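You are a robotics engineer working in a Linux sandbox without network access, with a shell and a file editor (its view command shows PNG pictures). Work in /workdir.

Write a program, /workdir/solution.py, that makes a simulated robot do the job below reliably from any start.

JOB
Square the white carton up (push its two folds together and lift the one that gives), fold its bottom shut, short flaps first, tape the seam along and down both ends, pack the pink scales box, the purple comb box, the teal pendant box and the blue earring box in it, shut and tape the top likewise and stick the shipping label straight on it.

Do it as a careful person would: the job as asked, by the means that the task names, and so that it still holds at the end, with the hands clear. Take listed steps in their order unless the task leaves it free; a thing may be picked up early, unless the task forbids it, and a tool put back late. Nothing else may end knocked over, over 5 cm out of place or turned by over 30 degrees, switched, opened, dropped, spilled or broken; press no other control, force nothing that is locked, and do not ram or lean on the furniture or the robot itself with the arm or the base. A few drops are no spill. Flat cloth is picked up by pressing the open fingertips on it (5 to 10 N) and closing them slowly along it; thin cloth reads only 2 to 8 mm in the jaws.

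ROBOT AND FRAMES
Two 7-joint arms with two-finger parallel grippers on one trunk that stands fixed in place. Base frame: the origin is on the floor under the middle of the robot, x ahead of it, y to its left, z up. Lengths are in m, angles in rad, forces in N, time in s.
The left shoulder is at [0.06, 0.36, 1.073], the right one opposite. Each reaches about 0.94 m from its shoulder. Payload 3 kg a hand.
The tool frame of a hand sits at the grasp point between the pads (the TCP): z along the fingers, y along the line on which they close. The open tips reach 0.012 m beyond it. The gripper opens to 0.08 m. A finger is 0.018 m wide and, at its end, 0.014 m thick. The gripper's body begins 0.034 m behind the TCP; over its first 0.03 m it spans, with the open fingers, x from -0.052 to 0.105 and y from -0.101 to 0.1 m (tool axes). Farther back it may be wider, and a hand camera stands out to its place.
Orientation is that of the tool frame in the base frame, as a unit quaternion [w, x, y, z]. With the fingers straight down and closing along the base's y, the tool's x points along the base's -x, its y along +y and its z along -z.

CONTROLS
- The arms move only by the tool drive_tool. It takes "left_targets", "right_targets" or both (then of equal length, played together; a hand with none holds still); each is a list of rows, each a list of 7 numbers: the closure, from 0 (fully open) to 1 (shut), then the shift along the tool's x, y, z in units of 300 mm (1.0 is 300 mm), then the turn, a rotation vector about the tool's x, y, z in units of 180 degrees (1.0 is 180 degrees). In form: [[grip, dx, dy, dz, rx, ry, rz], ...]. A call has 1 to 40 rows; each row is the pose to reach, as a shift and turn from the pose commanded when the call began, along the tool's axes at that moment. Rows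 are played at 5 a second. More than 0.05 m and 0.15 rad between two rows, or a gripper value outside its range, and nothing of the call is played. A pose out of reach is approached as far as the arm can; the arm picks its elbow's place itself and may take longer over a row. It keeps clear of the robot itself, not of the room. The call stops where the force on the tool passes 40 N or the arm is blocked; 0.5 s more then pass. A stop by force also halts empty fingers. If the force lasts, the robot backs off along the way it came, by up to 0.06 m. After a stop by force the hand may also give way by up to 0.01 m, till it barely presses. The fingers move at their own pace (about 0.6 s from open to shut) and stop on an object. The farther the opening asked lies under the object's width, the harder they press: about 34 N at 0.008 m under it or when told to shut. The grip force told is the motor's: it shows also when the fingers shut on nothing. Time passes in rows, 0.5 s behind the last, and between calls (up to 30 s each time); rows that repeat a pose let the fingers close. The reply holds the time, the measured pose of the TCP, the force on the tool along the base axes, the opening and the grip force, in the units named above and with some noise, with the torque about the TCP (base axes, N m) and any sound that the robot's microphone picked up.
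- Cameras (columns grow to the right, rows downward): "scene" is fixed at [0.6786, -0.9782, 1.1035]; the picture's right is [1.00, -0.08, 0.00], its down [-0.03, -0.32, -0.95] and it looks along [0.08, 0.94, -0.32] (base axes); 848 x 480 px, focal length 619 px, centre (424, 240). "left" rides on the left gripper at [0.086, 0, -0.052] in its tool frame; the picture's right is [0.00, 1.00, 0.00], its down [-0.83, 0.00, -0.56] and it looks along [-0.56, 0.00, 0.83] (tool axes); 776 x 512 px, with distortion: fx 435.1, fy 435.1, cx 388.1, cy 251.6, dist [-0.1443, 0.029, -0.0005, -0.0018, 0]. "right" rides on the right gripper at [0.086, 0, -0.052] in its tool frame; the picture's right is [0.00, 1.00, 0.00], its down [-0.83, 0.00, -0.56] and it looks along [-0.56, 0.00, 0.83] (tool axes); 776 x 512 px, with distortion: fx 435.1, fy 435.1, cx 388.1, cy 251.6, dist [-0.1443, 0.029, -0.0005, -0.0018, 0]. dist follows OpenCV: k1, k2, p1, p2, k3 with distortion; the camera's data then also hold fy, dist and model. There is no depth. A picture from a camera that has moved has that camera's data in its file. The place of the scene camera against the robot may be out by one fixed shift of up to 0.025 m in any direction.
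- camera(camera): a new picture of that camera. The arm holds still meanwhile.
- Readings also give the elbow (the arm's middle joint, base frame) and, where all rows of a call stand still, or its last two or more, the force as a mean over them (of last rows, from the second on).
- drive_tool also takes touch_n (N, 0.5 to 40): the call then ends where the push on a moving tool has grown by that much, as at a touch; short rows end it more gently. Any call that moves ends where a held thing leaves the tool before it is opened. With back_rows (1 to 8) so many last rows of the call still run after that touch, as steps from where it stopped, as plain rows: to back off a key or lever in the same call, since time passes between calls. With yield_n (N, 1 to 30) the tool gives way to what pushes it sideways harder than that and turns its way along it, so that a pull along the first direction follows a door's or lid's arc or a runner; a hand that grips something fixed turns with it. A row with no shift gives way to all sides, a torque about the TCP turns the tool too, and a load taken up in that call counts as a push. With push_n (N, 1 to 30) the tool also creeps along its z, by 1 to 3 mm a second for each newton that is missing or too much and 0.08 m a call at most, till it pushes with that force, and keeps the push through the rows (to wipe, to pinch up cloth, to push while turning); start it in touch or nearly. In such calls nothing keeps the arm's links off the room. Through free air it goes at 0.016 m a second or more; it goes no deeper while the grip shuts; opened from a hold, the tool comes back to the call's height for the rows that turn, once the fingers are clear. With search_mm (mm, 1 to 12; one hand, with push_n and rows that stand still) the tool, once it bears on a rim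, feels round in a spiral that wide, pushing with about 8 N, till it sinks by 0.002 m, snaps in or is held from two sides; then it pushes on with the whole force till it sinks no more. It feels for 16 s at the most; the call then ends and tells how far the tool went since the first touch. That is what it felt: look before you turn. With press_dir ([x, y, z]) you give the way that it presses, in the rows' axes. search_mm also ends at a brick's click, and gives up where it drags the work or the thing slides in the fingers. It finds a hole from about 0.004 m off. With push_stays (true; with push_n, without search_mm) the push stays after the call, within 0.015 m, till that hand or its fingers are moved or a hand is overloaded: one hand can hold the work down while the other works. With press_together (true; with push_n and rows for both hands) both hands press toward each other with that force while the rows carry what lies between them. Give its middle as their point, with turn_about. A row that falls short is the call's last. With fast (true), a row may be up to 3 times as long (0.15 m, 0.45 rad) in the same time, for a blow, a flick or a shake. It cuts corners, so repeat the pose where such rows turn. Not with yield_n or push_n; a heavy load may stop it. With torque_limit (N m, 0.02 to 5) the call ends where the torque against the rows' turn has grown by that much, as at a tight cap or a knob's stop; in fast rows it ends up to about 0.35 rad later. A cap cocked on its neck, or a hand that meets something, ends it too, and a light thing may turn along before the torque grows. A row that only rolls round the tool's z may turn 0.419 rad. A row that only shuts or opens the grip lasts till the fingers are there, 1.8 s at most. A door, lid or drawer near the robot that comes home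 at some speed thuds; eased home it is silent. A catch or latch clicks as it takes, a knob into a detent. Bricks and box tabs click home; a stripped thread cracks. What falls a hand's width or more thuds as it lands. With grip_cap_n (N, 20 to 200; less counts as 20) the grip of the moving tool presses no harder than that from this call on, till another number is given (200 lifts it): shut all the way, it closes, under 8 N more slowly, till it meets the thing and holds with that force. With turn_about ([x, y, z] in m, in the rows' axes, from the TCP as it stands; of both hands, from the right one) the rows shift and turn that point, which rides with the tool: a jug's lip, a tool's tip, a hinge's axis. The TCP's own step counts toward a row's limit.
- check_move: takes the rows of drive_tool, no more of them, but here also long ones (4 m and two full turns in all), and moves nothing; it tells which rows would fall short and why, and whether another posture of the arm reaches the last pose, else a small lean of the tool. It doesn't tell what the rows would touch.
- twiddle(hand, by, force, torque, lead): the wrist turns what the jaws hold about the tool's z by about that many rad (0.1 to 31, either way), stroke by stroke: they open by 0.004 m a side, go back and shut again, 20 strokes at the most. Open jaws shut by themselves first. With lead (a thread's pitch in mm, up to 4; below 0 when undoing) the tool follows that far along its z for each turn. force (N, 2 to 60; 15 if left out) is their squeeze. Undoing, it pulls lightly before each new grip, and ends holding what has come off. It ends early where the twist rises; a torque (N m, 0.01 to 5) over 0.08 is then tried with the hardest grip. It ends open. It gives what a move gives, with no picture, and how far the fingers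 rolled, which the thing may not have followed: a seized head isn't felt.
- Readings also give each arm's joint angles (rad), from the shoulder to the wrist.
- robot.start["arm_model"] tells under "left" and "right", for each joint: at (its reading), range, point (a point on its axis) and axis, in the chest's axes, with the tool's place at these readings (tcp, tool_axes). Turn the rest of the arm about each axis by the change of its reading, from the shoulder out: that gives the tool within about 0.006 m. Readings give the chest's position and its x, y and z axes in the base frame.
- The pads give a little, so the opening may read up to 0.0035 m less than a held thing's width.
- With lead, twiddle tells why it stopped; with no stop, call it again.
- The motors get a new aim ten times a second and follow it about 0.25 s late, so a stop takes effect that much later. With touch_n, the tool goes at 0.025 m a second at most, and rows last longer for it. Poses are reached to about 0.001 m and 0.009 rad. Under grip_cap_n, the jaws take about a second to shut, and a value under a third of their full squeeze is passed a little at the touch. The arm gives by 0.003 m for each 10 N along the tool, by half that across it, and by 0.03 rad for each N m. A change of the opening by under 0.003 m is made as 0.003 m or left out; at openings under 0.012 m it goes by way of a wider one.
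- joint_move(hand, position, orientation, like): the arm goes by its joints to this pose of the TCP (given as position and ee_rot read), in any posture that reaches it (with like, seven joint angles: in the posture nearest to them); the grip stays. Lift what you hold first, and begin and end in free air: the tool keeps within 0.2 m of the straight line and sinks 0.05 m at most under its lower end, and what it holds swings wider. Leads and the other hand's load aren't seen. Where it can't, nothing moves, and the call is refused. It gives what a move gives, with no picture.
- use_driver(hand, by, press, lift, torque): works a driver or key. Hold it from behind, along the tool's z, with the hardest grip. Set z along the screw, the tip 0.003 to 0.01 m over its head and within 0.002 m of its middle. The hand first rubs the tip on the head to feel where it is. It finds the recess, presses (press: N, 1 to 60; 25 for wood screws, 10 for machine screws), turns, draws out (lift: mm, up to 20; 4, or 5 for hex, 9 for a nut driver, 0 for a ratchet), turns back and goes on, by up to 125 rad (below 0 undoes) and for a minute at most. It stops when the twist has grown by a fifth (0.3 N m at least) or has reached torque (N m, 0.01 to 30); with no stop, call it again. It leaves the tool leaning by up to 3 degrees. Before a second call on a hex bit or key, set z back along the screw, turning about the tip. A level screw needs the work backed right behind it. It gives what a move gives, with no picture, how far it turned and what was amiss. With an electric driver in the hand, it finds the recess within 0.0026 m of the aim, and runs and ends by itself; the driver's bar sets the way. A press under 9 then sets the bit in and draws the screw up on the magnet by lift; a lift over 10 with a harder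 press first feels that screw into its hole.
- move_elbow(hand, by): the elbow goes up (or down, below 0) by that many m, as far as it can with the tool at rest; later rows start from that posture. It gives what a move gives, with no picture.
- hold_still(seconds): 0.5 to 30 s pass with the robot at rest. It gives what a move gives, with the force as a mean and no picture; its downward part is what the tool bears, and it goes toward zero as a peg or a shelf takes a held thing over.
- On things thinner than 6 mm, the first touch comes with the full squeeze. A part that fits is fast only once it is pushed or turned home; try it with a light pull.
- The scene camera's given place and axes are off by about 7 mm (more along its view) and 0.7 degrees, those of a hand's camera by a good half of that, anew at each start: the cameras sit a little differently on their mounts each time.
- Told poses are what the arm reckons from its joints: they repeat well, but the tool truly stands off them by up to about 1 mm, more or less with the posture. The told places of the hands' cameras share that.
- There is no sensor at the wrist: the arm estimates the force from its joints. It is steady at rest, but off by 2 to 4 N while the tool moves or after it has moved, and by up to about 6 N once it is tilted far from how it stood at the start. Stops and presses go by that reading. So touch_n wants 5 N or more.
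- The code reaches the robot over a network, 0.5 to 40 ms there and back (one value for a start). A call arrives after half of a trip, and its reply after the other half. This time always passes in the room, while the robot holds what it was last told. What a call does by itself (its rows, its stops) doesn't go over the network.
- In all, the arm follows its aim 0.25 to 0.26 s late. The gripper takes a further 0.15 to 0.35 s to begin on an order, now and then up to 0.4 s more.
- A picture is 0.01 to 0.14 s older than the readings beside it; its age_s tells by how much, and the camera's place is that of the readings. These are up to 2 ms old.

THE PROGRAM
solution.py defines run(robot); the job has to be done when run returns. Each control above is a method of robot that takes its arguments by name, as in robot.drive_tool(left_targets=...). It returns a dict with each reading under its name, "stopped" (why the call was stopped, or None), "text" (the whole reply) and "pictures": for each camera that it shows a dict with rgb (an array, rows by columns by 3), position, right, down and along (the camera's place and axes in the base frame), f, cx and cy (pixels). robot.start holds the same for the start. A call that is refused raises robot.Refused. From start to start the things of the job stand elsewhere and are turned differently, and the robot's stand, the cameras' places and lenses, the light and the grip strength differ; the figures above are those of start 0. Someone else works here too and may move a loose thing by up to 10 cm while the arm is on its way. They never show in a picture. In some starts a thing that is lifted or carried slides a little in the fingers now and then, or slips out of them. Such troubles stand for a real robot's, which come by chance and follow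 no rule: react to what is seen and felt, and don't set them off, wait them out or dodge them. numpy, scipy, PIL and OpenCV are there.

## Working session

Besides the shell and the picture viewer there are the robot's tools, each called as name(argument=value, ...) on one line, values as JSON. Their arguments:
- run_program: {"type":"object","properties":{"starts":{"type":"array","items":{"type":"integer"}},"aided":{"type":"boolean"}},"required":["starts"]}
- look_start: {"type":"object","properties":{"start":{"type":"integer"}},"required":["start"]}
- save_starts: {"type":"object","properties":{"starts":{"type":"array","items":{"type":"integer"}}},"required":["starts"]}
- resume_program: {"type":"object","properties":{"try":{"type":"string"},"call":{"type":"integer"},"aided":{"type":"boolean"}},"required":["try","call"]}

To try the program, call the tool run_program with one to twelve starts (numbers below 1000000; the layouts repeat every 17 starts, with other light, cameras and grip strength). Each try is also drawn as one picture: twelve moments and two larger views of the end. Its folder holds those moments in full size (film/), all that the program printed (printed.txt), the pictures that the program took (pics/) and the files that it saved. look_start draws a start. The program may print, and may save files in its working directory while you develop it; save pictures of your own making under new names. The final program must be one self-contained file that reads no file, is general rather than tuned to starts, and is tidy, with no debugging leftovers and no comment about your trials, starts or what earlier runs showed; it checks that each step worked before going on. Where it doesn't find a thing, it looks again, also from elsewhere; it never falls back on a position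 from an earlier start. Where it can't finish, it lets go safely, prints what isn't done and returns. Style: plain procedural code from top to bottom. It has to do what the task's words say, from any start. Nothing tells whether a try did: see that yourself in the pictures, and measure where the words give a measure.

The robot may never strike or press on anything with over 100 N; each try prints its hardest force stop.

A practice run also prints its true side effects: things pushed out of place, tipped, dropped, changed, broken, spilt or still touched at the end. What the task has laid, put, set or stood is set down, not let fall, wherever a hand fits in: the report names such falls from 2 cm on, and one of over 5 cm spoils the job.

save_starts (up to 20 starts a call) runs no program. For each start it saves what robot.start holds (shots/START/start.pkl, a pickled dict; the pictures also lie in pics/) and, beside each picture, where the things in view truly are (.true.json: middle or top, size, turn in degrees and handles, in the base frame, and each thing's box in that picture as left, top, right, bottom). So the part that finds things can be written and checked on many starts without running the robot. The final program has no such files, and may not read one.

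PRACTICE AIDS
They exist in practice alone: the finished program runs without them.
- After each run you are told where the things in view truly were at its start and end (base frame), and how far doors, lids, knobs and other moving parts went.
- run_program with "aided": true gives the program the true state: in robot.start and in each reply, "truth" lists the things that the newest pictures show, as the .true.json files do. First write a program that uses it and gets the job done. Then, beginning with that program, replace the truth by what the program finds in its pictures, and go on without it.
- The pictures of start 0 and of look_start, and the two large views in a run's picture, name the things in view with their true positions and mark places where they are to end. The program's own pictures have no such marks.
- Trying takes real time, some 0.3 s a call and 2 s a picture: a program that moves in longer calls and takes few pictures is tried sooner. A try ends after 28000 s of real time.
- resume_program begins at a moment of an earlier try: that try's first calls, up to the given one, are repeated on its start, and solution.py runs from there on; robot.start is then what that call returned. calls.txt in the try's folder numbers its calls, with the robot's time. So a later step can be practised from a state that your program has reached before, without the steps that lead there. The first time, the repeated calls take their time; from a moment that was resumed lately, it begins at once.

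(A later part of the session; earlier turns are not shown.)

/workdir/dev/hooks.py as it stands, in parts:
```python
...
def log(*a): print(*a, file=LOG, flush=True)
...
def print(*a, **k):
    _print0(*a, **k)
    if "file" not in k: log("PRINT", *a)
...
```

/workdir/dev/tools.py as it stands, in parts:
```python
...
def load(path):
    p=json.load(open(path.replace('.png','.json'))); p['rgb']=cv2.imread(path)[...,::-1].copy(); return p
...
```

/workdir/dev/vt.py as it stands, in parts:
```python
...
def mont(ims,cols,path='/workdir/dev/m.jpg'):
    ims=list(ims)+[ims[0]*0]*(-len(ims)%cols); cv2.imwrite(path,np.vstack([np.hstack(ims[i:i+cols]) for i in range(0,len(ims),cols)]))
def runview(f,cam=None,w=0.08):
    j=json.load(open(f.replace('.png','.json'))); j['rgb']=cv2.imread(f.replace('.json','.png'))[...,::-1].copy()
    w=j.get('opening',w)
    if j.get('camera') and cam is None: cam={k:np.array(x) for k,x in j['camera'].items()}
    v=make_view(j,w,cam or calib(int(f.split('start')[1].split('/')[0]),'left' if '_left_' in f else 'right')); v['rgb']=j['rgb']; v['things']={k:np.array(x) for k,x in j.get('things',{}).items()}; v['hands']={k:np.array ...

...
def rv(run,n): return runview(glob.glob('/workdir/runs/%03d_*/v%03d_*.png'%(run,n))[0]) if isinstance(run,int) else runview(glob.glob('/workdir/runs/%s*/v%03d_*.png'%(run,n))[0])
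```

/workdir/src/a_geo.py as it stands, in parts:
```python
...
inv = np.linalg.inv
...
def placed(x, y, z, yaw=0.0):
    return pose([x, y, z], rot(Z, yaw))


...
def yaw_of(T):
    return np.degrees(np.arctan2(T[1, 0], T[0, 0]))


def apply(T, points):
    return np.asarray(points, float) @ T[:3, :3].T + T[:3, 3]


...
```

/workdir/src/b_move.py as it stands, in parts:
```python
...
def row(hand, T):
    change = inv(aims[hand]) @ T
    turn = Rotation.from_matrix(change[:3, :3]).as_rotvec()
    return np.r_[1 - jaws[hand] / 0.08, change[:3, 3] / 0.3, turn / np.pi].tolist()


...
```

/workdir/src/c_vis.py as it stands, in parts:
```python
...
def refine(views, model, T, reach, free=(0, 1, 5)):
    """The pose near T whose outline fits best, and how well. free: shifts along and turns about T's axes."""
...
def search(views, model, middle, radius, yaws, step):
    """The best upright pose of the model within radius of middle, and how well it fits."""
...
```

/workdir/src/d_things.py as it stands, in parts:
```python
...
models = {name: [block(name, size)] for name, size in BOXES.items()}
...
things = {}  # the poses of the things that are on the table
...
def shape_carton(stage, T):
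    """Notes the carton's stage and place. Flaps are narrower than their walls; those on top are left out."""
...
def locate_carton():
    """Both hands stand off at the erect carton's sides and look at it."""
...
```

View /workdir/dev/m.jpg

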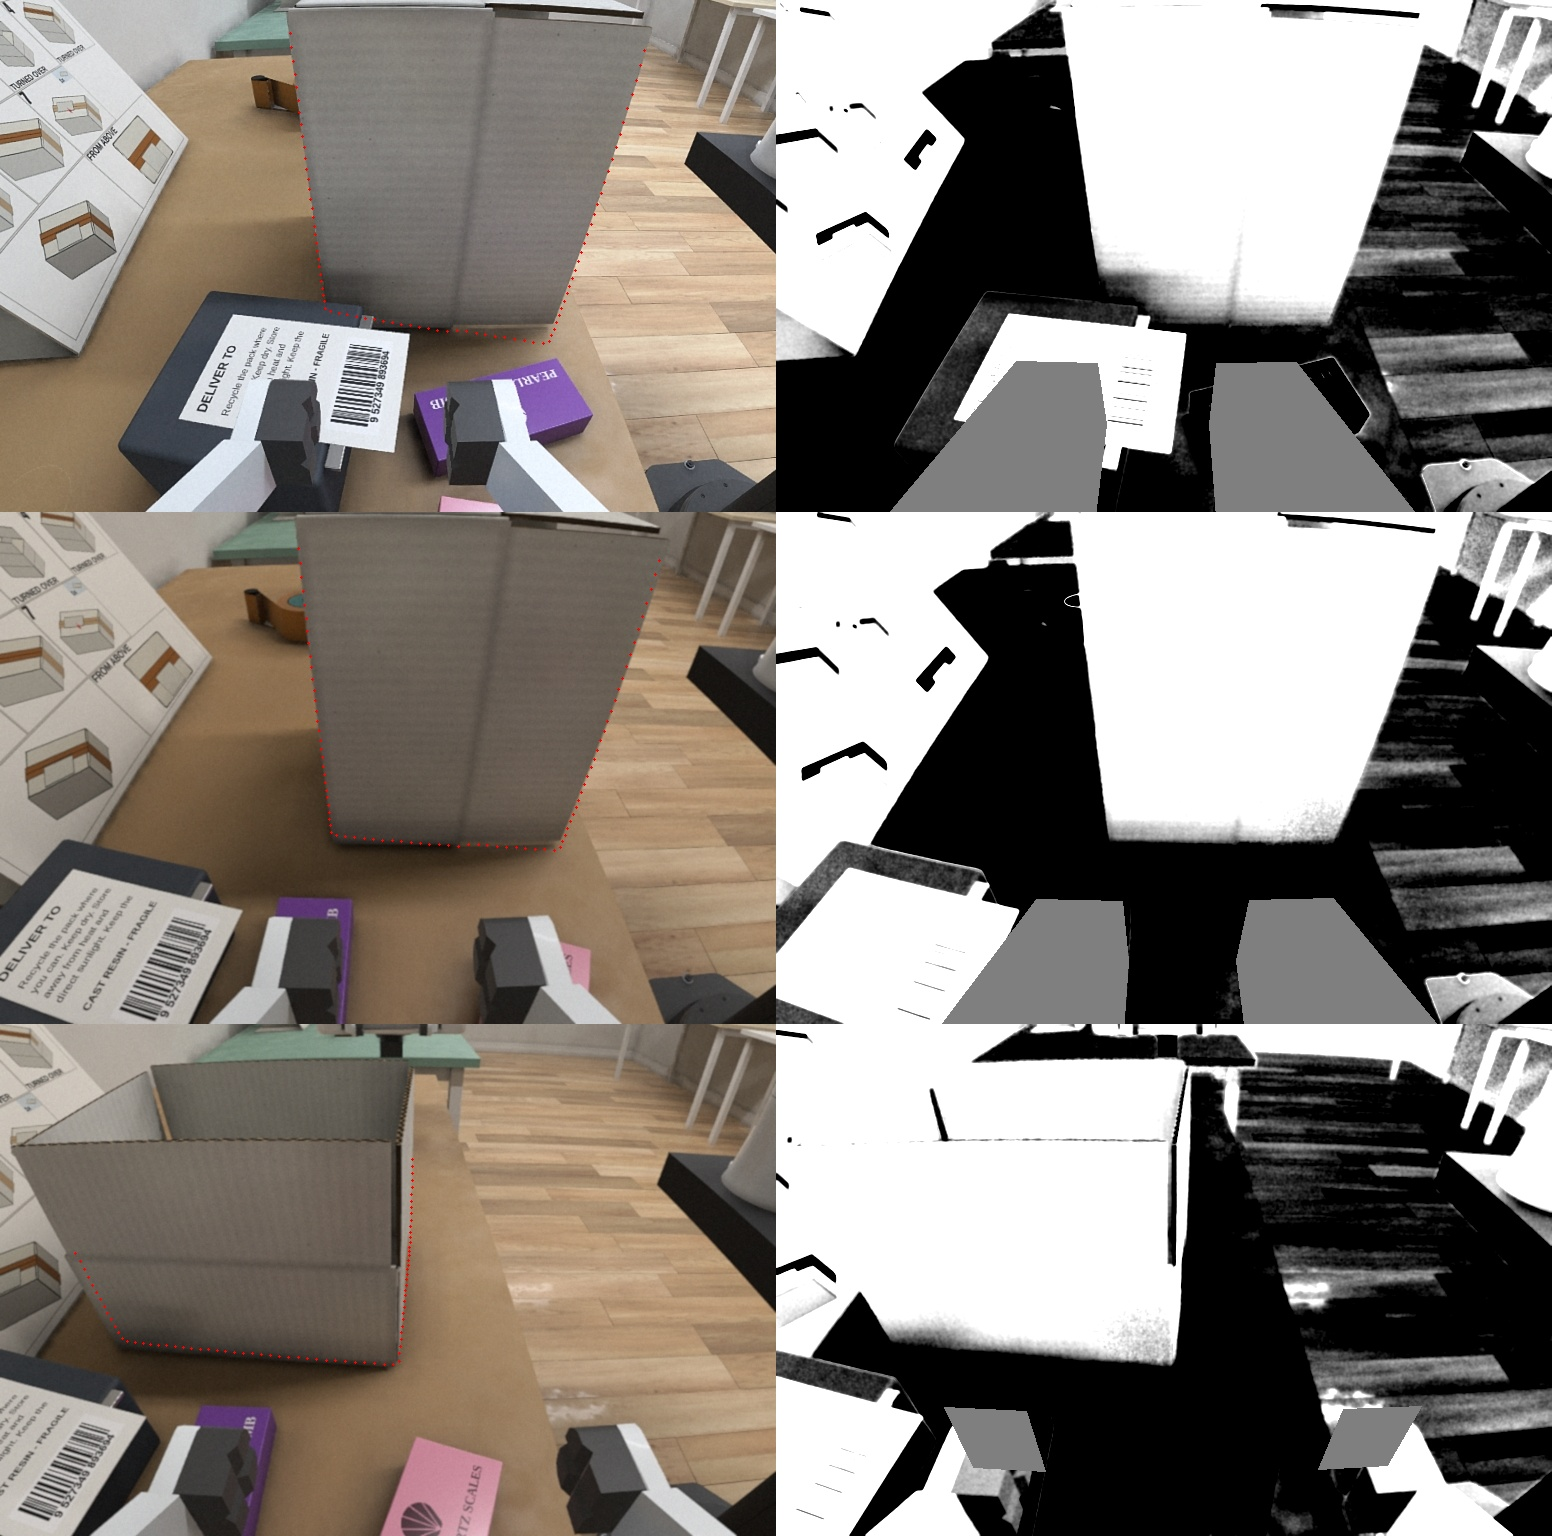

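```bash
cd /workdir && cat > dev/t2.py <<'E'
exec(open('/workdir/dev/vt.py').read())
for run,n,cols,rows in (('083_start8',35,(335,400,520),range(250,345,6)),('083_start15',31,(350,450,540),range(280,360,6))):
    v=rv(run,n); j=json.load(open(glob.glob('runs/%s/v%03d*.json'%(run,n))[0])); c=j['camera']
    for r in rows: print(r,' | '.join('%5.2f %5.2f %5.2f w%.1f'%(*[v[k][r,col]-c[k] for k in ('red','yellow','light')],v['white'][r,col]) for col in cols))
E
python3 dev/t2.py; ls runs | wc -l; ls runs/*/v*_left_locate_carton.png | wc -l
```

```text
250  0.05 -0.06 -0.58 w1.0 |  0.06 -0.07 -0.51 w1.0 |  0.09 -0.04 -0.49 w1.0
256  0.04 -0.07 -0.63 w0.9 |  0.07 -0.07 -0.55 w1.0 |  0.09 -0.06 -0.46 w1.0
262  0.06 -0.05 -0.67 w0.9 |  0.06 -0.07 -0.56 w1.0 |  0.08 -0.06 -0.46 w1.0
268  0.05 -0.06 -0.74 w0.8 |  0.07 -0.08 -0.59 w1.0 |  0.08 -0.07 -0.48 w1.0
274  0.03 -0.08 -0.93 w0.5 |  0.07 -0.07 -0.66 w0.9 |  0.08 -0.08 -0.51 w1.0
280  0.05 -0.09 -1.09 w0.2 |  0.07 -0.08 -0.70 w0.8 |  0.10 -0.06 -0.50 w1.0
286  0.05 -0.07 -1.09 w0.2 |  0.07 -0.11 -0.75 w0.8 |  0.08 -0.08 -0.54 w1.0
292  0.08 -0.08 -1.14 w0.1 |  0.08 -0.08 -0.75 w0.8 |  0.10 -0.09 -0.55 w1.0
298  0.05 -0.06 -1.28 w0.0 |  0.06 -0.10 -0.76 w0.7 |  0.09 -0.09 -0.60 w1.0
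304 -0.05  0.05 -1.03 w0.2 |  0.08 -0.07 -0.85 w0.6 |  0.10 -0.10 -0.66 w0.9
310 -0.08  0.10 -1.00 w0.1 |  0.08 -0.09 -0.88 w0.5 |  0.09 -0.10 -0.70 w0.8
316 -0.08  0.10 -0.95 w0.1 |  0.07 -0.09 -1.03 w0.3 |  0.10 -0.09 -0.78 w0.7
322 -0.08  0.08 -0.94 w0.2 |  0.07 -0.07 -1.09 w0.2 |  0.11 -0.10 -0.86 w0.6
328  0.01 -0.01  0.21 w1.0 |  0.09 -0.09 -1.93 w0.0 |  0.15 -0.19 -0.86 w0.1
334 -0.00 -0.02  0.20 w1.0 |  0.01 -0.02  0.19 w1.0 |  0.16 -0.21 -0.90 w0.0
340 -0.00 -0.02  0.20 w1.0 |  0.01 -0.02  0.21 w1.0 |  0.18 -0.25 -0.76 w0.0
280  0.09 -0.08 -0.49 w1.0 |  0.08 -0.11 -0.45 w1.0 |  0.09 -0.10 -0.35 w1.0
286  0.07 -0.10 -0.48 w1.0 |  0.08 -0.10 -0.44 w1.0 |  0.10 -0.11 -0.38 w1.0
292  0.08 -0.08 -0.50 w1.0 |  0.07 -0.11 -0.43 w1.0 |  0.11 -0.11 -0.42 w1.0
298  0.08 -0.08 -0.52 w1.0 |  0.09 -0.10 -0.47 w1.0 |  0.10 -0.11 -0.43 w1.0
304  0.09 -0.07 -0.58 w1.0 |  0.08 -0.11 -0.51 w1.0 |  0.11 -0.11 -0.45 w1.0
310  0.08 -0.07 -0.69 w0.9 |  0.09 -0.10 -0.61 w1.0 |  0.10 -0.13 -0.49 w0.8
316  0.09 -0.07 -0.79 w0.7 |  0.07 -0.11 -0.70 w0.8 |  0.10 -0.11 -0.56 w1.0
322  0.08 -0.08 -0.84 w0.6 |  0.10 -0.09 -0.77 w0.7 |  0.12 -0.12 -0.63 w0.8
328  0.07 -0.08 -1.05 w0.3 |  0.09 -0.07 -0.92 w0.5 |  0.14 -0.16 -0.65 w0.3
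334  0.16 -0.39 -1.66 w0.0 |  0.24 -0.38 -1.77 w0.0 |  0.16 -0.21 -0.81 w0.0
340  0.21 -0.33 -1.13 w0.0 |  0.23 -0.38 -1.31 w0.0 |  0.17 -0.22 -0.58 w0.0
346  0.22 -0.35 -1.00 w0.0 |  0.22 -0.37 -1.13 w0.0 |  0.18 -0.24 -0.42 w0.0
352  0.23 -0.30 -0.98 w0.0 |  0.22 -0.36 -1.04 w0.0 |  0.18 -0.23 -0.32 w0.0
358  0.22 -0.32 -0.94 w0.0 |  0.21 -0.34 -0.82 w0.0 |  0.17 -0.22 -0.24 w0.0
120
349
```

```bash
cd /workdir && cat > dev/reg.py <<'E'
exec(open('/workdir/dev/vt.py').read())
import re
def cases(runs):
    out=[]
    for d in sorted(glob.glob('runs/*')):
        if int(d[5:8]) not in runs or not os.path.exists(d+'/log.txt'): continue
        step=0; k=0
        for l in open(d+'/log.txt'):
            m=re.match(r'#### STEP (\d)',l)
            if m: step=int(m.group(1)); k=0
            if step==4 and 'carry_carton' in l: k=1
            m=re.search(r'pic v(\d+)_left_locate_carton',l)
            if m:
                stage={1:'lying',2:'standing',3:'bottom up',4:'on end' if k else 'bottom up',5:'open',6:'open',7:'shut',8:'shut'}[step]
                n=int(m.group(1)); out.append((d,n,stage))
    return out
def relayer(v,c,lo,span,rad=0.1,soft=1):
    u,w,light=(v[k]-c[k] for k in ('red','yellow','light'))
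    v['white']=np.clip((1+1/soft)-np.hypot(u-0.03,w+0.04)/rad/soft,0,1)*np.clip(light+lo,0,span)/span+0*v['black']
def load(d,n):
    vs=[]
    for i in (0,1):
        f=glob.glob('%s/v%03d_*locate_carton.png'%(d,n+i))[0]; v=runview(f); v['c']=json.load(open(f[:-3]+'json'))['camera']; vs.append(v)
    return vs
def true_pose(vs,stage):
    T={**vs[0]['truth'],**vs[1]['truth']}
    if 'white carton' not in T: return None
    f=np.array(T['white carton']['centre'])
    if 'white carton back wall' not in T: return None
    b=np.array(T['white carton back wall']['centre']); m=(f+b)/2
    yaw=np.degrees(np.arctan2(*(f-b)[1::-1]))-90
    if stage not in ('lying','on end'): yaw=(T['white carton']['yaw']+45)%90-45
    return m[0],m[1],yaw
if __name__=='__main__':
    VAR=[(1.2,.6,.1,1),(1.9,.7,.1,1),(1.9,.7,.1,1.5),(2.2,1.2,.08,2)]
    part=int(sys.argv[1]); res=[]
    for d,n,stage in cases(range(80,84))[part::2]:
        vs=load(d,n); t=true_pose(vs,stage)
        if t is None: continue
        shape_carton(stage,placed(t[0]+.003,t[1]-.003,0,t[2]+1)); row=[]
        for var in VAR:
            for v in vs: relayer(v,v['c'],*var)
            fits=[refine([v],models['carton'],things['carton'],0.01) for v in vs]
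            row.append([[(T[0,3]-t[0])*1000,(T[1,3]-t[1])*1000,yaw_of(T)-t[2],f] for T,f in fits])
        res.append((d,n,stage,np.array(row)))
    pickle.dump(res,open('dev/reg%d.pkl'%part,'wb'))
E
export OMP_NUM_THREADS=1 OPENBLAS_NUM_THREADS=1; time (python3 dev/reg.py 0 & python3 dev/reg.py 1; wait); cat > dev/reg2.py <<'E'
import pickle,numpy as np
np.set_printoptions(precision=1,suppress=True,linewidth=200)
R=sum((pickle.load(open('/workdir/dev/reg%d.pkl'%i,'rb')) for i in (0,1)),[])
for st in ('lying','standing','bottom up','on end','open','shut'):
    A=np.array([r[3] for r in R if r[2]==st]); print(st,len(A))
    for k in range(A.shape[1]):
        M=A[:,k].mean(1)
        print('  var',k,*['%s mean %s max %s fit %.2f/%.2f |'%(n,a[:,:3].mean(0),abs(a[:,:3]).max(0),a[:,3].mean(),a[:,3].min()) for n,a in (('L',A[:,k,0]),('R',A[:,k,1]),('M',M))])
E
python3 dev/reg2.py
```

```text
lying 16
  var 0 L mean [ 0.8 -2.2  0.4] max [ 9.4 16.8  4.9] fit 0.70/0.41 | R mean [2.  4.4 0.1] max [8.1 9.9 0.4] fit 0.65/0.58 | M mean [1.4 1.1 0.3] max [ 3.6 12.9  2.4] fit 0.67/0.51 |
  var 1 L mean [ 1.4 -3.1  0.3] max [10.  16.6  4.4] fit 0.79/0.46 | R mean [2.  4.3 0.1] max [8.1 9.8 0.4] fit 0.63/0.58 | M mean [1.7 0.6 0.2] max [ 3.7 12.8  2.2] fit 0.71/0.55 |
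  var 2 L mean [ 1.7 -3.2  0.1] max [ 9.4 16.4  2.5] fit 0.70/0.46 | R mean [2.  3.9 0.1] max [8.2 9.5 0.3] fit 0.63/0.58 | M mean [1.9 0.4 0.1] max [ 4.9 12.8  1.2] fit 0.67/0.54 |
  var 3 L mean [ 1.1 -2.2  0.7] max [ 9.9 16.6  4.8] fit 0.69/0.35 | R mean [2.  4.1 0.1] max [8.1 9.8 0.3] fit 0.63/0.58 | M mean [1.6 0.9 0.4] max [ 3.9 12.8  2.4] fit 0.66/0.52 |
standing 17
  var 0 L mean [ 0.3 -5.5 -0.8] max [7.2 7.6 3.6] fit 0.70/0.43 | R mean [-2.1  1.6  0.4] max [5.3 4.1 0.8] fit 0.75/0.62 | M mean [-0.9 -1.9 -0.2] max [3.6 3.  2.1] fit 0.73/0.62 |
  var 1 L mean [ 0.9 -4.2  0.4] max [4.7 6.1 3.3] fit 0.80/0.61 | R mean [-1.8  1.6  0.4] max [4.9 4.2 0.8] fit 0.71/0.52 | M mean [-0.5 -1.3  0.4] max [2.3 2.9 1.8] fit 0.76/0.69 |
  var 2 L mean [ 0.8 -4.   0.5] max [4.7 5.9 3.1] fit 0.74/0.56 | R mean [-2.   1.2  0.4] max [5.4 4.  0.9] fit 0.70/0.60 | M mean [-0.6 -1.4  0.5] max [2.3 3.  1.6] fit 0.72/0.66 |
  var 3 L mean [ 0.7 -4.3  0.2] max [4.9 6.2 2.9] fit 0.74/0.58 | R mean [-1.7  1.6  0.5] max [5.4 4.1 1. ] fit 0.72/0.60 | M mean [-0.5 -1.3  0.4] max [2.4 3.  1.6] fit 0.73/0.68 |
bottom up 54
  var 0 L mean [-3.5 -5.9 -1.3] max [8.3 7.9 2.3] fit 0.70/0.50 | R mean [1.4 2.6 0.4] max [5.5 4.7 2.8] fit 0.76/0.62 | M mean [-1.  -1.7 -0.4] max [3.6 3.3 1.2] fit 0.73/0.62 |
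  var 1 L mean [-3.1 -4.5 -0. ] max [9.7 6.6 3.5] fit 0.82/0.62 | R mean [1.9 2.5 0.3] max [5.2 4.7 1. ] fit 0.72/0.56 | M mean [-0.6 -1.   0.1] max [4.3 3.1 1.9] fit 0.77/0.68 |
  var 2 L mean [-3.  -4.2 -0. ] max [10.2  6.3  3.5] fit 0.75/0.59 | R mean [2.  2.3 0.4] max [5.7 4.5 3.2] fit 0.70/0.52 | M mean [-0.5 -1.   0.2] max [4.4 3.1 2.3] fit 0.73/0.65 |
  var 3 L mean [-2.9 -4.6  0.1] max [9.9 6.6 3.2] fit 0.75/0.60 | R mean [2.  2.5 0.4] max [5.5 4.7 2.6] fit 0.72/0.55 | M mean [-0.5 -1.1  0.2] max [4.3 3.  1.8] fit 0.74/0.65 |
on end 15
  var 0 L mean [ -6.5 -10.9  -5.1] max [12.8 13.5 11.4] fit 0.64/0.53 | R mean [-2.3  0.1  0.1] max [4.2 2.4 0.7] fit 0.75/0.69 | M mean [-4.4 -5.4 -2.5] max [7.9 6.8 5.6] fit 0.69/0.64 |
  var 1 L mean [-2.3 -8.5 -1.2] max [ 6.7 11.   4.3] fit 0.73/0.58 | R mean [-2.3 -0.1  0.1] max [3.9 2.9 0.8] fit 0.72/0.65 | M mean [-2.3 -4.3 -0.6] max [4.9 5.5 2. ] fit 0.73/0.64 |
  var 2 L mean [-2.6 -8.5 -1.7] max [ 7.2 10.9  6. ] fit 0.68/0.60 | R mean [-2.2 -0.4  0.1] max [3.5 3.4 0.8] fit 0.70/0.64 | M mean [-2.4 -4.4 -0.8] max [5.1 5.5 2.7] fit 0.69/0.64 |
  var 3 L mean [-3.5 -8.9 -2.5] max [14.8 12.6 13.5] fit 0.69/0.57 | R mean [-2.2 -0.2  0.1] max [3.8 2.9 0.8] fit 0.72/0.66 | M mean [-2.9 -4.5 -1.2] max [8.9 7.  6.6] fit 0.70/0.63 |
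open 28
  var 0 L mean [ 2.6 -6.4 -0.2] max [ 5.6 12.   2.1] fit 0.71/0.38 | R mean [-3.5  3.8  0.4] max [6.4 6.4 1.1] fit 0.90/0.86 | M mean [-0.4 -1.3  0.1] max [3.4 2.8 1.4] fit 0.80/0.63 |
  var 1 L mean [ 2.2 -4.7  0.3] max [5.2 7.3 1.4] fit 0.86/0.76 | R mean [-3.5  3.7  0.4] max [6.5 6.4 1. ] fit 0.89/0.86 | M mean [-0.6 -0.5  0.4] max [3.5 1.8 0.8] fit 0.88/0.82 |
  var 2 L mean [ 2.3 -4.4  0.3] max [5.6 7.3 1.3] fit 0.82/0.73 | R mean [-3.4  3.3  0.3] max [6.3 6.1 0.8] fit 0.89/0.85 | M mean [-0.6 -0.6  0.3] max [3.4 1.8 0.8] fit 0.85/0.80 |
  var 3 L mean [ 2.3 -4.6  0.3] max [5.6 7.7 1.3] fit 0.77/0.68 | R mean [-3.5  3.5  0.4] max [6.3 6.3 0.9] fit 0.89/0.85 | M mean [-0.6 -0.6  0.3] max [3.5 1.8 0.8] fit 0.83/0.78 |
shut 35
  var 0 L mean [ 2.2 -5.6 -0.3] max [5.2 7.9 1.4] fit 0.72/0.54 | R mean [-3.7  3.7  0.2] max [6.4 5.6 0.7] fit 0.90/0.88 | M mean [-0.8 -1.  -0.1] max [4.  2.1 0.9] fit 0.81/0.71 |
  var 1 L mean [ 1.7 -4.3  0. ] max [4.9 7.3 0.6] fit 0.78/0.65 | R mean [-3.7  3.6  0.1] max [6.5 5.6 0.6] fit 0.89/0.86 | M mean [-1.  -0.4  0.1] max [4.1 1.6 0.5] fit 0.84/0.77 |
  var 2 L mean [ 1.9 -3.9  0. ] max [5.2 6.8 0.6] fit 0.76/0.69 | R mean [-3.6  3.1  0.1] max [6.3 5.2 0.8] fit 0.89/0.86 | M mean [-0.8 -0.4  0.1] max [4.  1.3 0.6] fit 0.83/0.79 |
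  var 3 L mean [ 1.9 -4.1  0.1] max [5.4 7.1 0.7] fit 0.69/0.60 | R mean [-3.6  3.4  0.1] max [6.4 5.4 0.9] fit 0.89/0.85 | M mean [-0.8 -0.4  0.1] max [4.  1.4 0.7] fit 0.79/0.74 |
real	0m55.687s
user	1m49.436s
sys	0m0.833s
```

```bash
cd /workdir && for s in 15 14 5; do echo start $s; awk '/STEP 4/{f=1} /STEP 5/{f=0} f' runs/083_start$s/log.txt | grep -E "carry_carton:8|= C|carton seen" | cut -c1-170 | sed 's/turn_over.carry_//' | tail -26; done; python3 - <<'E'
import pickle,numpy as np
np.set_printoptions(precision=1,suppress=True,linewidth=200)
R=sum((pickle.load(open('/workdir/dev/reg%d.pkl'%i,'rb')) for i in (0,1)),[])
for r in R:
    if r[2] in('lying',) : print(r[:3],r[3][1].ravel())
E
```

```text
start 15
196 t441 carton:855 l[634, -44, 899] F[0, 8, -4] T-0.10 w30.3 e18,123 r[634, -244, 899] F[3, -10, 2] T0.21 w29.9 e-46,125
     = C[.647 -.056 .877] y-179.0 t90 Bb=88 fb=89 lb=92 lw=92 rb=90
197 t447 carton:860 l[720, -38, 883] F[-1, 8, -4] T-0.27 w29.9 e21,117 r[720, -238, 883] F[3, -9, 2] T0.22 w29.9 e-44,119
     = C[.699 -.051 .87] y-96.0 t90 Bb=88 fb=89 lb=90 lw=92 rb=90
198 t448 carton:861 l[721, -38, 882] F[-1, 9, -1] T-0.34 w29.9 e21,116 r[721, -238, 882] F[2, -9, 5] T0.27 w29.9 e-44,119
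     = C[.7 -.051 .868] y90.0 t90 Bb=88 fb=89 lb=90 lw=92 rb=90
199 t450 carton:862 l[720, -17, 881] F[1, 2, -3] T-0.26 w29.9 e22,117 r[720, -260, 880] F[4, -3, 2] T0.34 w29.9 e-45,119
     = C[.698 -.051 .864] y90.0 t88 Bb=88 fb=89 lb=90 lw=92 rb=90
200 t451 carton:863 l[719, 23, 928] F[0, 3, -4] T-0.16 w29.9 e23,121 r[720, -300, 929] F[2, -4, 2] T0.32 w29.9 e-46,121
     = C[.698 -.051 .864] y90.0 t88 Bb=88 fb=89 lb=90 rb=90
     = C[.698 -.051 .864] y90.0 t88 Bb=88 fb=89 lw=92 rb=90
     = C[.698 -.051 .864] y90.0 t88 Bb=88 fb=89 rb=90
   carton seen [ 0.6928 -0.1432] -3.2
205 t458 carton:852 l[662, -3, 886] F[0, 3, -4] T-0.22 w70.0 e19,123 r[647, -279, 885] F[2, -3, 3] T0.28 w70.0 e-47,127
206 t460 carton:853 l[661, -32, 886] F[1, 4, -4] T-0.26 w70.0 e18,123 r[649, -250, 886] F[2, -4, 2] T0.02 w70.0 e-46,127
207 t462 carton:855 l[661, -40, 889] F[0, 7, -4] T-0.29 w70.0 e18,123 r[650, -244, 888] F[2, -7, 1] T0.17 w70.0 e-45,127
     = C[.698 -.054 .866] y90.0 t89 Bb=88 fb=89 rb=90
208 t463 carton:855 l[662, -40, 889] F[0, 8, -2] T-0.30 w70.0 e18,122 r[650, -244, 888] F[3, -9, 0] T0.22 w70.4 e-45,127
     = C[.699 -.055 .866] y90.0 t89 Bb=88 fb=89 rb=90
209 t469 carton:860 l[667, -37, 836] F[0, 8, 0] T-0.09 w70.0 e19,120 r[668, -240, 836] F[3, -10, 3] T0.38 w70.0 e-43,123
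     = C[.691 -.051 .857] y0.0 t90 Bb=88 fb=89 rb=90
210 t470 carton:861 l[667, -37, 833] F[1, 8, 1] T0.06 w70.0 e19,120 r[667, -240, 833] F[4, -10, 6] T0.48 w70.0 e-43,123
     = C[.692 -.051 .856] y0.0 t90 Bb=88 fb=89 rb=90
211 t472 carton:862 l[667, -16, 832] F[0, 3, -3] T-0.23 w70.0 e20,120 r[667, -261, 831] F[1, -3, 1] T0.29 w70.0 e-44,123
     = C[.764 -.049 .792] y-4.0 t89 Bb=89 fb=89 rb=90
212 t473 carton:863 l[667, 25, 879] F[0, 3, -4] T-0.26 w70.0 e22,124 r[667, -302, 880] F[3, -2, 2] T0.32 w70.0 e-45,125
start 14
183 t408 carton:860 l[721, -38, 883] F[1, 8, -2] T0.21 w30.0 e21,116 r[720, -239, 883] F[1, -7, 2] T-0.21 w30.0 e-46,119
     = C[.699 -.051 .872] y-131.0 t91 Bb=89 fb=90 lb=90 lw=92 rb=90
184 t408 carton:861 l[722, -37, 881] F[1, 8, 0] T0.22 w30.0 e21,116 r[721, -238, 882] F[2, -7, 5] T-0.05 w30.0 e-46,119
     = C[.699 -.05 .87] y-170.0 t90 Bb=89 fb=90 lb=90 lw=92 rb=90
185 t410 carton:862 l[720, -17, 881] F[0, 0, -1] T0.05 w30.0 e22,117 r[720, -260, 881] F[0, 1, 0] T-0.22 w30.0 e-46,118
     = C[.697 -.052 .864] y90.0 t88 Bb=89 fb=90 lb=90 lw=92 rb=90
186 t411 carton:863 l[720, 24, 929] F[0, 0, -2] T0.21 w30.0 e23,121 r[720, -300, 929] F[0, 0, -1] T-0.14 w30.0 e-48,121
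     = C[.697 -.052 .864] y90.0 t88 Bb=89 fb=90 lb=90 rb=90
     = C[.697 -.052 .864] y90.0 t88 Bb=89 fb=90 lw=92 rb=90
     = C[.697 -.052 .864] y90.0 t88 Bb=89 fb=90 rb=90
   carton seen [ 0.6938 -0.1451] -2.7
191 t419 carton:852 l[662, -5, 886] F[1, 0, 1] T0.26 w70.2 e19,123 r[649, -282, 886] F[0, 1, 0] T-0.07 w69.9 e-49,126
192 t421 carton:853 l[661, -34, 886] F[1, 1, 0] T0.25 w70.2 e18,122 r[650, -253, 885] F[1, 0, 0] T-0.15 w69.9 e-48,126
193 t423 carton:855 l[662, -41, 890] F[2, 5, 0] T0.19 w70.2 e18,122 r[651, -246, 888] F[0, -5, -2] T-0.25 w70.2 e-48,126
     = C[.697 -.057 .866] y90.0 t89 Bb=89 fb=90 rb=90
194 t424 carton:855 l[662, -41, 890] F[2, 7, 1] T0.20 w70.2 e18,122 r[651, -246, 888] F[-1, -6, -1] T-0.23 w70.2 e-48,126
195 t425 carton:855 l[662, -41, 890] F[2, 8, 2] T0.20 w70.5 e18,122 r[651, -246, 888] F[0, -8, -1] T-0.24 w70.2 e-48,126
     = C[.698 -.057 .866] y91.0 t89 Bb=89 fb=90 rb=90
196 t426 carton:855 l[662, -41, 890] F[2, 9, 2] T0.22 w70.5 e18,122 r[651, -246, 888] F[-1, -10, -1] T-0.23 w70.2 e-48,126
197 t432 carton:860 l[668, -36, 834] F[1, 8, -1] T-0.06 w70.2 e19,120 r[667, -240, 836] F[0, -8, 3] T0.07 w69.9 e-45,123
     = C[.653 -.05 .798] y0.0 t91 Bb=89 fb=90 rb=90
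198 t433 carton:861 l[669, -36, 832] F[1, 8, -1] T0.18 w70.2 e19,119 r[668, -240, 833] F[1, -8, 4] T-0.01 w69.9 e-45,122
     = C[.653 -.051 .797] y0.0 t91 Bb=89 fb=90 rb=90
199 t435 carton:862 l[667, -15, 832] F[0, 0, -1] T-0.01 w70.2 e20,120 r[667, -262, 832] F[1, 0, 0] T-0.10 w69.9 e-46,122
     = C[.651 -.05 .792] y0.0 t89 Bb=89 fb=90 rb=90
200 t436 carton:863 l[666, 25, 880] F[0, 0, -1] T0.17 w70.2 e22,124 r[667, -302, 880] F[0, 0, -1] T-0.20 w69.9 e-46,125
start 5
     = C[.643 -.056 .876] y-178.0 t90 Bb=89 fb=89 lb=94 lw=92 rb=90
221 t478 carton:855 l[630, -42, 898] F[-6, 9, -1] T0.59 w30.4 e18,123 r[633, -243, 898] F[-1, -10, 1] T0.09 w29.8 e-46,125
222 t484 carton:860 l[722, -36, 882] F[-5, 9, -4] T0.44 w30.4 e21,117 r[720, -238, 884] F[-1, -9, 3] T0.07 w29.9 e-45,119
     = C[.7 -.05 .87] y-147.0 t90 Bb=89 fb=89 lb=92 lw=92 rb=90
223 t485 carton:861 l[722, -36, 881] F[-5, 9, -2] T0.70 w30.4 e21,116 r[721, -237, 883] F[-2, -9, 7] T-0.02 w29.9 e-45,119
     = C[.7 -.05 .869] y81.0 t90 Bb=89 fb=89 lb=92 lw=92 rb=90
224 t487 carton:862 l[720, -16, 880] F[-7, -1, -2] T0.35 w30.4 e22,117 r[720, -260, 881] F[-2, 1, 1] T0.10 w29.9 e-46,119
     = C[.699 -.052 .864] y90.0 t88 Bb=89 fb=89 lb=92 lw=92 rb=90
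225 t488 carton:863 l[720, 24, 928] F[-7, 0, -3] T0.61 w30.4 e23,121 r[719, -300, 928] F[-2, 2, 1] T0.13 w29.9 e-47,121
     = C[.699 -.052 .864] y90.0 t88 Bb=89 fb=89 rb=90
   carton seen [ 0.6974 -0.1443] -0.6
230 t496 carton:852 l[662, -6, 885] F[-7, -1, -2] T0.72 w70.6 e18,123 r[657, -283, 886] F[0, -2, 0] T-0.08 w69.9 e-48,125
231 t498 carton:853 l[661, -34, 885] F[-7, 0, -2] T0.79 w70.6 e18,123 r[657, -254, 885] F[-1, 0, 0] T-0.12 w69.9 e-47,126
232 t500 carton:855 l[662, -42, 889] F[-7, 2, 0] T0.53 w70.7 e17,123 r[658, -247, 888] F[-1, -4, -1] T-0.02 w70.0 e-46,126
     = C[.7 -.058 .866] y90.0 t89 Bb=89 fb=89 rb=90
233 t501 carton:855 l[663, -42, 889] F[-6, 4, 0] T0.45 w70.7 e18,123 r[658, -247, 888] F[-1, -6, -1] T-0.02 w70.0 e-46,126
234 t502 carton:855 l[662, -42, 889] F[-7, 4, 1] T0.55 w70.7 e18,123 r[658, -247, 888] F[-1, -6, -1] T-0.02 w70.0 e-46,126
     = C[.7 -.058 .866] y91.0 t89 Bb=89 fb=89 rb=90
235 t503 carton:855 l[663, -43, 890] F[-7, 6, 0] T0.55 w70.7 e18,123 r[658, -247, 888] F[-2, -9, 0] T-0.03 w69.9 e-46,126
     = C[.7 -.058 .866] y90.0 t89 Bb=89 fb=89 rb=90
236 t504 carton:855 l[663, -42, 889] F[-6, 7, 0] T0.55 w70.7 e18,123 r[658, -247, 888] F[-2, -10, 0] T-0.01 w69.9 e-46,126
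237 t510 carton:860 l[670, -36, 834] F[-4, 7, -3] T0.36 w70.6 e19,120 r[667, -240, 835] F[-3, -8, 0] T0.14 w70.2 e-44,123
     = C[.646 -.051 .796] y0.0 t91 Bb=89 fb=89 rb=90
238 t511 carton:861 l[670, -36, 833] F[-6, 8, 2] T0.39 w70.6 e19,120 r[667, -240, 834] F[-2, -8, 5] T0.41 w70.0 e-44,123
239 t513 carton:862 l[667, -14, 832] F[-5, -2, 0] T0.30 w70.6 e20,120 r[666, -262, 832] F[0, 1, -1] T0.18 w69.9 e-44,123
240 t515 carton:863 l[668, 26, 880] F[-4, -2, -2] T0.43 w70.6 e22,124 r[668, -301, 880] F[-1, 1, -1] T-0.04 w69.9 e-46,125
('runs/082_start1', 6, 'lying') [-0.5  0.5  0.2  0.8  5.1  7.7  0.2  0.6]
('runs/082_start10', 6, 'lying') [-0.   0.5  0.2  0.8  4.2  9.4 -0.1  0.6]
('runs/082_start13', 10, 'lying') [-3.4 -1.3  0.4  0.9  2.1  5.   0.   0.6]
('runs/082_start4', 6, 'lying') [-0.3 -2.1  0.   0.9  5.4  7.6  0.1  0.7]
('runs/082_start7', 6, 'lying') [ 1.6  0.3 -1.2  0.8  4.4  6.4  0.4  0.6]
('runs/083_start0', 12, 'lying') [ 1.4 -1.1  0.7  0.8  2.9  6.2  0.1  0.6]
('runs/083_start14', 6, 'lying') [ 0.6 -2.  -0.   0.9  3.8  7.5  0.1  0.6]
('runs/083_start16', 6, 'lying') [ 1.5 -2.3 -0.7  0.9  5.8  9.8 -0.1  0.6]
('runs/083_start8', 6, 'lying') [1.5 1.5 0.3 0.8 3.3 7.4 0.3 0.6]
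('runs/082_start12', 6, 'lying') [-0.5 -0.9  0.2  0.8  3.6  4.8  0.3  0.6]
('runs/082_start3', 10, 'lying') [-0.9  1.5  4.4  0.8  0.4  1.   0.1  0.6]
('runs/082_start8', 6, 'lying') [ 0.5 -0.7  0.1  0.9  1.4  4.4  0.1  0.6]
('runs/083_start11', 10, 'lying') [  7.9 -13.7   0.6   0.5  -2.3  -3.1  -0.2   0.7]
('runs/083_start15', 10, 'lying') [  4.6 -12.4   0.    0.6  -0.9  -0.6   0.1   0.7]
('runs/083_start3', 12, 'lying') [-0.8 -0.4  0.1  0.9  1.   4.   0.1  0.6]
('runs/083_start5', 6, 'lying') [ 10.  -16.6   0.1   0.5  -8.1  -9.    0.    0.6]
```

```bash
cd /workdir && awk '/STEP 3/{f=1} f' runs/083_start0/log.txt | grep -v "pic v" | cut -c1-200 | sed -E 's/C\[[^;]*;? ?//' | grep -v "= $" | head -60; python3 - <<'E'
import json,glob
for s in range(17):
    T={}
    for f in glob.glob('/workdir/shots/%d/pics/*.true.json'%s):
        j=json.load(open(f)); j=j if isinstance(j,list) else j.get('things',j)
        for t in j: T[t['name']]=t
    g=T.get('teal tape gun'); print(s,g and (g['centre'],g['yaw']))
E
```

```text
#### STEP 3 tape the bottom at call 108 t241 real 234
110 t243 locate_carton/travel:198 l[643, 140, 930] F[-6, -3, 0] T-0.09 w50.0 e24,126 r[643, -419, 930] F[-1, 0, -5] T-0.05 w50.0 e-51,125
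   fit 0.63 [ 0.6394 -0.1463] 0.2
   fit 0.79 [ 0.6435 -0.1378] 2.1
   carton seen [ 0.6414 -0.142 ] 1.2
113 t245 hold_flaps/grip:169 l[643, 140, 931] F[-6, -3, 0] T-0.07 w64.0 e24,126
114 t252 hold_flaps/travel:198 l[575, -144, 1034] F[-3, -2, 0] T-0.06 w64.0 e11,128
115 t255 tape_seam/hold_flaps:1008 l[575, -144, 953] F[-2, -2, 11] T0.15 w63.5 e9,125
116 t257 tape_seam/hold_flaps:1009 l[575, -143, 947] F[-1, -1, 11] T0.20 w63.1 e9,125
117 t258 take_gun/grip:169 r[643, -419, 930] F[-4, 0, 0] T-0.14 w50.0 e-51,125
118 t264 locate/travel:198 r[740, -553, 980] F[0, 0, -2] T-0.08 w50.0 e-43,129
   see gun True 0.95 [ 0.8568 -0.5539] 3.8 err [ 2 -1  0] -0 0.7s
120 t266 hover/travel:198 r[846, -570, 888] F[0, 0, -2] T-0.14 w50.0 e-45,115
121 t267 travel/settle:177 r[846, -571, 889] F[-1, -2, -3] T-0.16 w50.0 e-45,115
   see gun True 0.84 [ 0.8562 -0.554 ] 4.3 err [ 1 -1  0] 0 0.7s
123 t270 hover/travel:198 r[811, -574, 825] F[-1, 0, 0] T-0.23 w50.0 e-46,118
   see gun True 0.93 [ 0.8556 -0.554 ] 3.9 err [ 1 -1  0] -0 0.7s
125 t274 tape_seam/take_gun:972 r[812, -574, 769] F[-1, -1, -3] T-0.12 w50.0 e-46,114
126 t276 take_gun/grip:169 r[811, -574, 769] F[0, 0, -2] T-0.24 w22.0 e-46,114
   handle [-1.  0. -5.] 0.162 plate 16 [-45.  17.   5.]
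128 t277 tape_seam/bring_gun:1015 r[811, -574, 794] F[-1, -1, -5] T0.22 w22.0 e-46,116
     = gun[.855 -.554 .794] y4.0 t0
129 t286 tape_seam/bring_gun:1018 r[723, -430, 961] F[-4, -1, -4] T-0.26 w22.0 e-47,125
     = gun[.741 -.445 .918] y-86.0 t70
130 t288 tape_seam/bring_gun:1018 r[723, -436, 962] F[-4, -2, -7] T-0.14 w22.0 e-50,121
     = gun[.74 -.436 .917] y-7.0 t90
     = gun[.74 -.436 .917] y-8.0 t90
   handle [-1.  0. -8.] 0.123 plate 9 [-45.  17.   5.]
132 t292 tape_seam/bring_gun:1018 r[807, -139, 983] F[-2, 0, -1] T0.05 w22.1 e-39,118
     = gun[.829 -.157 .897] y-63.0 t83
   handle [ 52.   0. -14.] -0.964 plate 7 [-89.  16.  -7.]
PRINT Laying the gun down, because the gun has slid in the fingers.
134 t293 return_gun/grip:169 r[807, -139, 983] F[-2, 0, -1] T0.03 w22.1 e-39,118
135 t294 return_gun/withdraw_gun:1029 r[805, -135, 1007] F[-5, -1, -5] T-0.06 w22.1 e-39,120
     = gun[.828 -.153 .92] y-59.0 t84
136 t297 return_gun/withdraw_gun:1030 r[724, -435, 971] F[-1, 0, 11] T1.00 w24.2 e-51,121
     = gun[.729 -.459 .885] y-128.0 t80
137 t303 return_gun/withdraw_gun:1031 r[716, -437, 790] F[1, -1, -5] T0.27 w22.0 e-34,125
     = gun[.749 -.521 .788] y-80.0 t7
138 t308 return_gun/put_gun_back:983 r[811, -574, 795] F[-2, 0, -4] T-0.22 w22.0 e-46,116
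     = gun[.899 -.55 .79] y4.0 t8
139 t312 return_gun/put_gun_back:984 r[812, -574, 766] F[-1, -3, -2] T-0.60 w22.0 e-46,114
     = gun[.9 -.55 .772] y4.0 t1
140 t313 put_gun_back/grip:169 r[812, -574, 765] F[1, 0, -3] T-0.13 w50.0 e-46,114
     = gun[.899 -.551 .769] y5.0 t0
141 t315 return_gun/put_gun_back:987 r[810, -574, 968] F[-3, -1, -2] T-0.26 w50.0 e-45,124
142 t316 take_gun/grip:169 r[810, -574, 969] F[-2, -1, -3] T-0.16 w50.0 e-45,124
143 t317 locate/travel:198 r[739, -554, 980] F[-1, -1, -2] T-0.16 w50.0 e-43,129
   see gun True 0.96 [ 0.8996 -0.5517] 4.8 err [ 1 -1  0] -0 0.7s
145 t320 hover/travel:198 r[859, -566, 916] F[-1, -2, -2] T-0.22 w50.0 e-45,111 right hand out of reach, approached as far as the arm can: row 6 (row 6: the arm is stretched; short by 0.033 m and 0.03
TROUBLE the arm stopped: a pose is out of reach [('<lambda>', 1230), ('tape_seam', 1142), ('take_gun', 967), ('hover', 600), ('travel', 198), ('move', 159), ('drive', 145)]
[[1.663, 0.859, -1.0, 1.724, 0.562, 0.648, 0.564], [-0.288, 1.204, 0.086, 0.571, -0.047, 1.267, -0.321]] [[0.1041, 0.0861, 1.2459], [0.3731, -0.4452, 1.1089]]
PRINT TROUBLE tape the bottom the arm stopped: a pose is out of reach
0 None
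1 None
2 None
3 None
4 None
5 None
6 None
7 None
8 None
9 None
10 None
11 None
12 None
13 None
14 None
15 None
16 None
```

```bash
cd /workdir && cat > dev/t3.py <<'E'
exec(open('/workdir/dev/vt.py').read())
rows=[]
for f in sorted(glob.glob('runs/08[0-3]*/v*_right_see_handle.png')):
    j=json.load(open(f[:-3]+'json')); g=[t for t in j['truth'] or [] if t['name']=='teal tape gun']
    if not g: continue
    p=apply(inv(np.array(j['hands']['right'])),g[0]['centre'])
    if p[0]>-0.055 and len(rows)%1: continue
    v=runview(f); col=np.nan_to_num(v['teal'][:,378:398]).mean(1)>0.5
    rows.append((round(-p[0]*1000-46),int(np.argmax(col)),round(p[2]*1000),f))
rows.sort()
print([r[:3] for r in rows]); 
pick=[rows[3]]+[r for r in rows if r[0]>12][-7:]
print(pick); mont([cv2.resize(cv2.imread(r[3]),None,fx=.5,fy=.5) for r in pick],4)
E
python3 dev/t3.py
```

```text
[(-2, 0, 5), (-2, 0, 32), (-1, 0, 5), (-1, 0, 5), (-1, 0, 5), (-1, 0, 5), (-1, 0, 5), (-1, 0, 6), (-1, 0, 6), (-1, 0, 6), (0, 0, 4), (0, 0, 4), (0, 0, 5), (0, 0, 5), (0, 0, 5), (0, 0, 5), (0, 0, 5), (0, 0, 5), (0, 0, 5), (0, 0, 5), (0, 0, 6), (0, 0, 6), (0, 0, 6), (0, 0, 6), (0, 0, 6), (0, 0, 6), (0, 0, 6), (0, 0, 6), (0, 0, 6), (0, 0, 6), (0, 0, 7), (0, 0, 7), (0, 0, 7), (0, 0, 13), (1, 0, 4), (1, 0, 5), (1, 0, 5), (1, 0, 5), (1, 0, 6), (1, 0, 6), (1, 0, 6), (1, 0, 6), (1, 0, 6), (1, 0, 6), (1, 0, 6), (1, 0, 6), (1, 0, 6), (1, 0, 6), (1, 0, 6), (1, 0, 6), (1, 0, 7), (1, 0, 7), (1, 0, 7), (1, 0, 7), (1, 0, 8), (1, 0, 17), (1, 0, 32), (2, 0, 5), (2, 0, 6), (2, 0, 6), (2, 0, 6), (2, 0, 6), (2, 0, 6), (2, 0, 6), (2, 0, 6), (2, 0, 7), (2, 0, 16), (2, 0, 17), (3, 0, 6), (3, 0, 6), (3, 0, 16), (3, 0, 16), (3, 0, 17), (3, 0, 18), (4, 0, 6), (4, 0, 15), (4, 0, 17), (4, 0, 17), (4, 0, 17), (4, 0, 18), (4, 0, 18), (4, 0, 18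), (5, 0, 18), (5, 0, 18), (41, 87, 36), (43, 143, -7)]
[(-1, 0, 5, 'runs/082_start1/v059_right_see_handle.png'), (41, 87, 36, 'runs/082_start8/v070_right_see_handle.png'), (43, 143, -7, 'runs/083_start0/v025_right_see_handle.png')]
```

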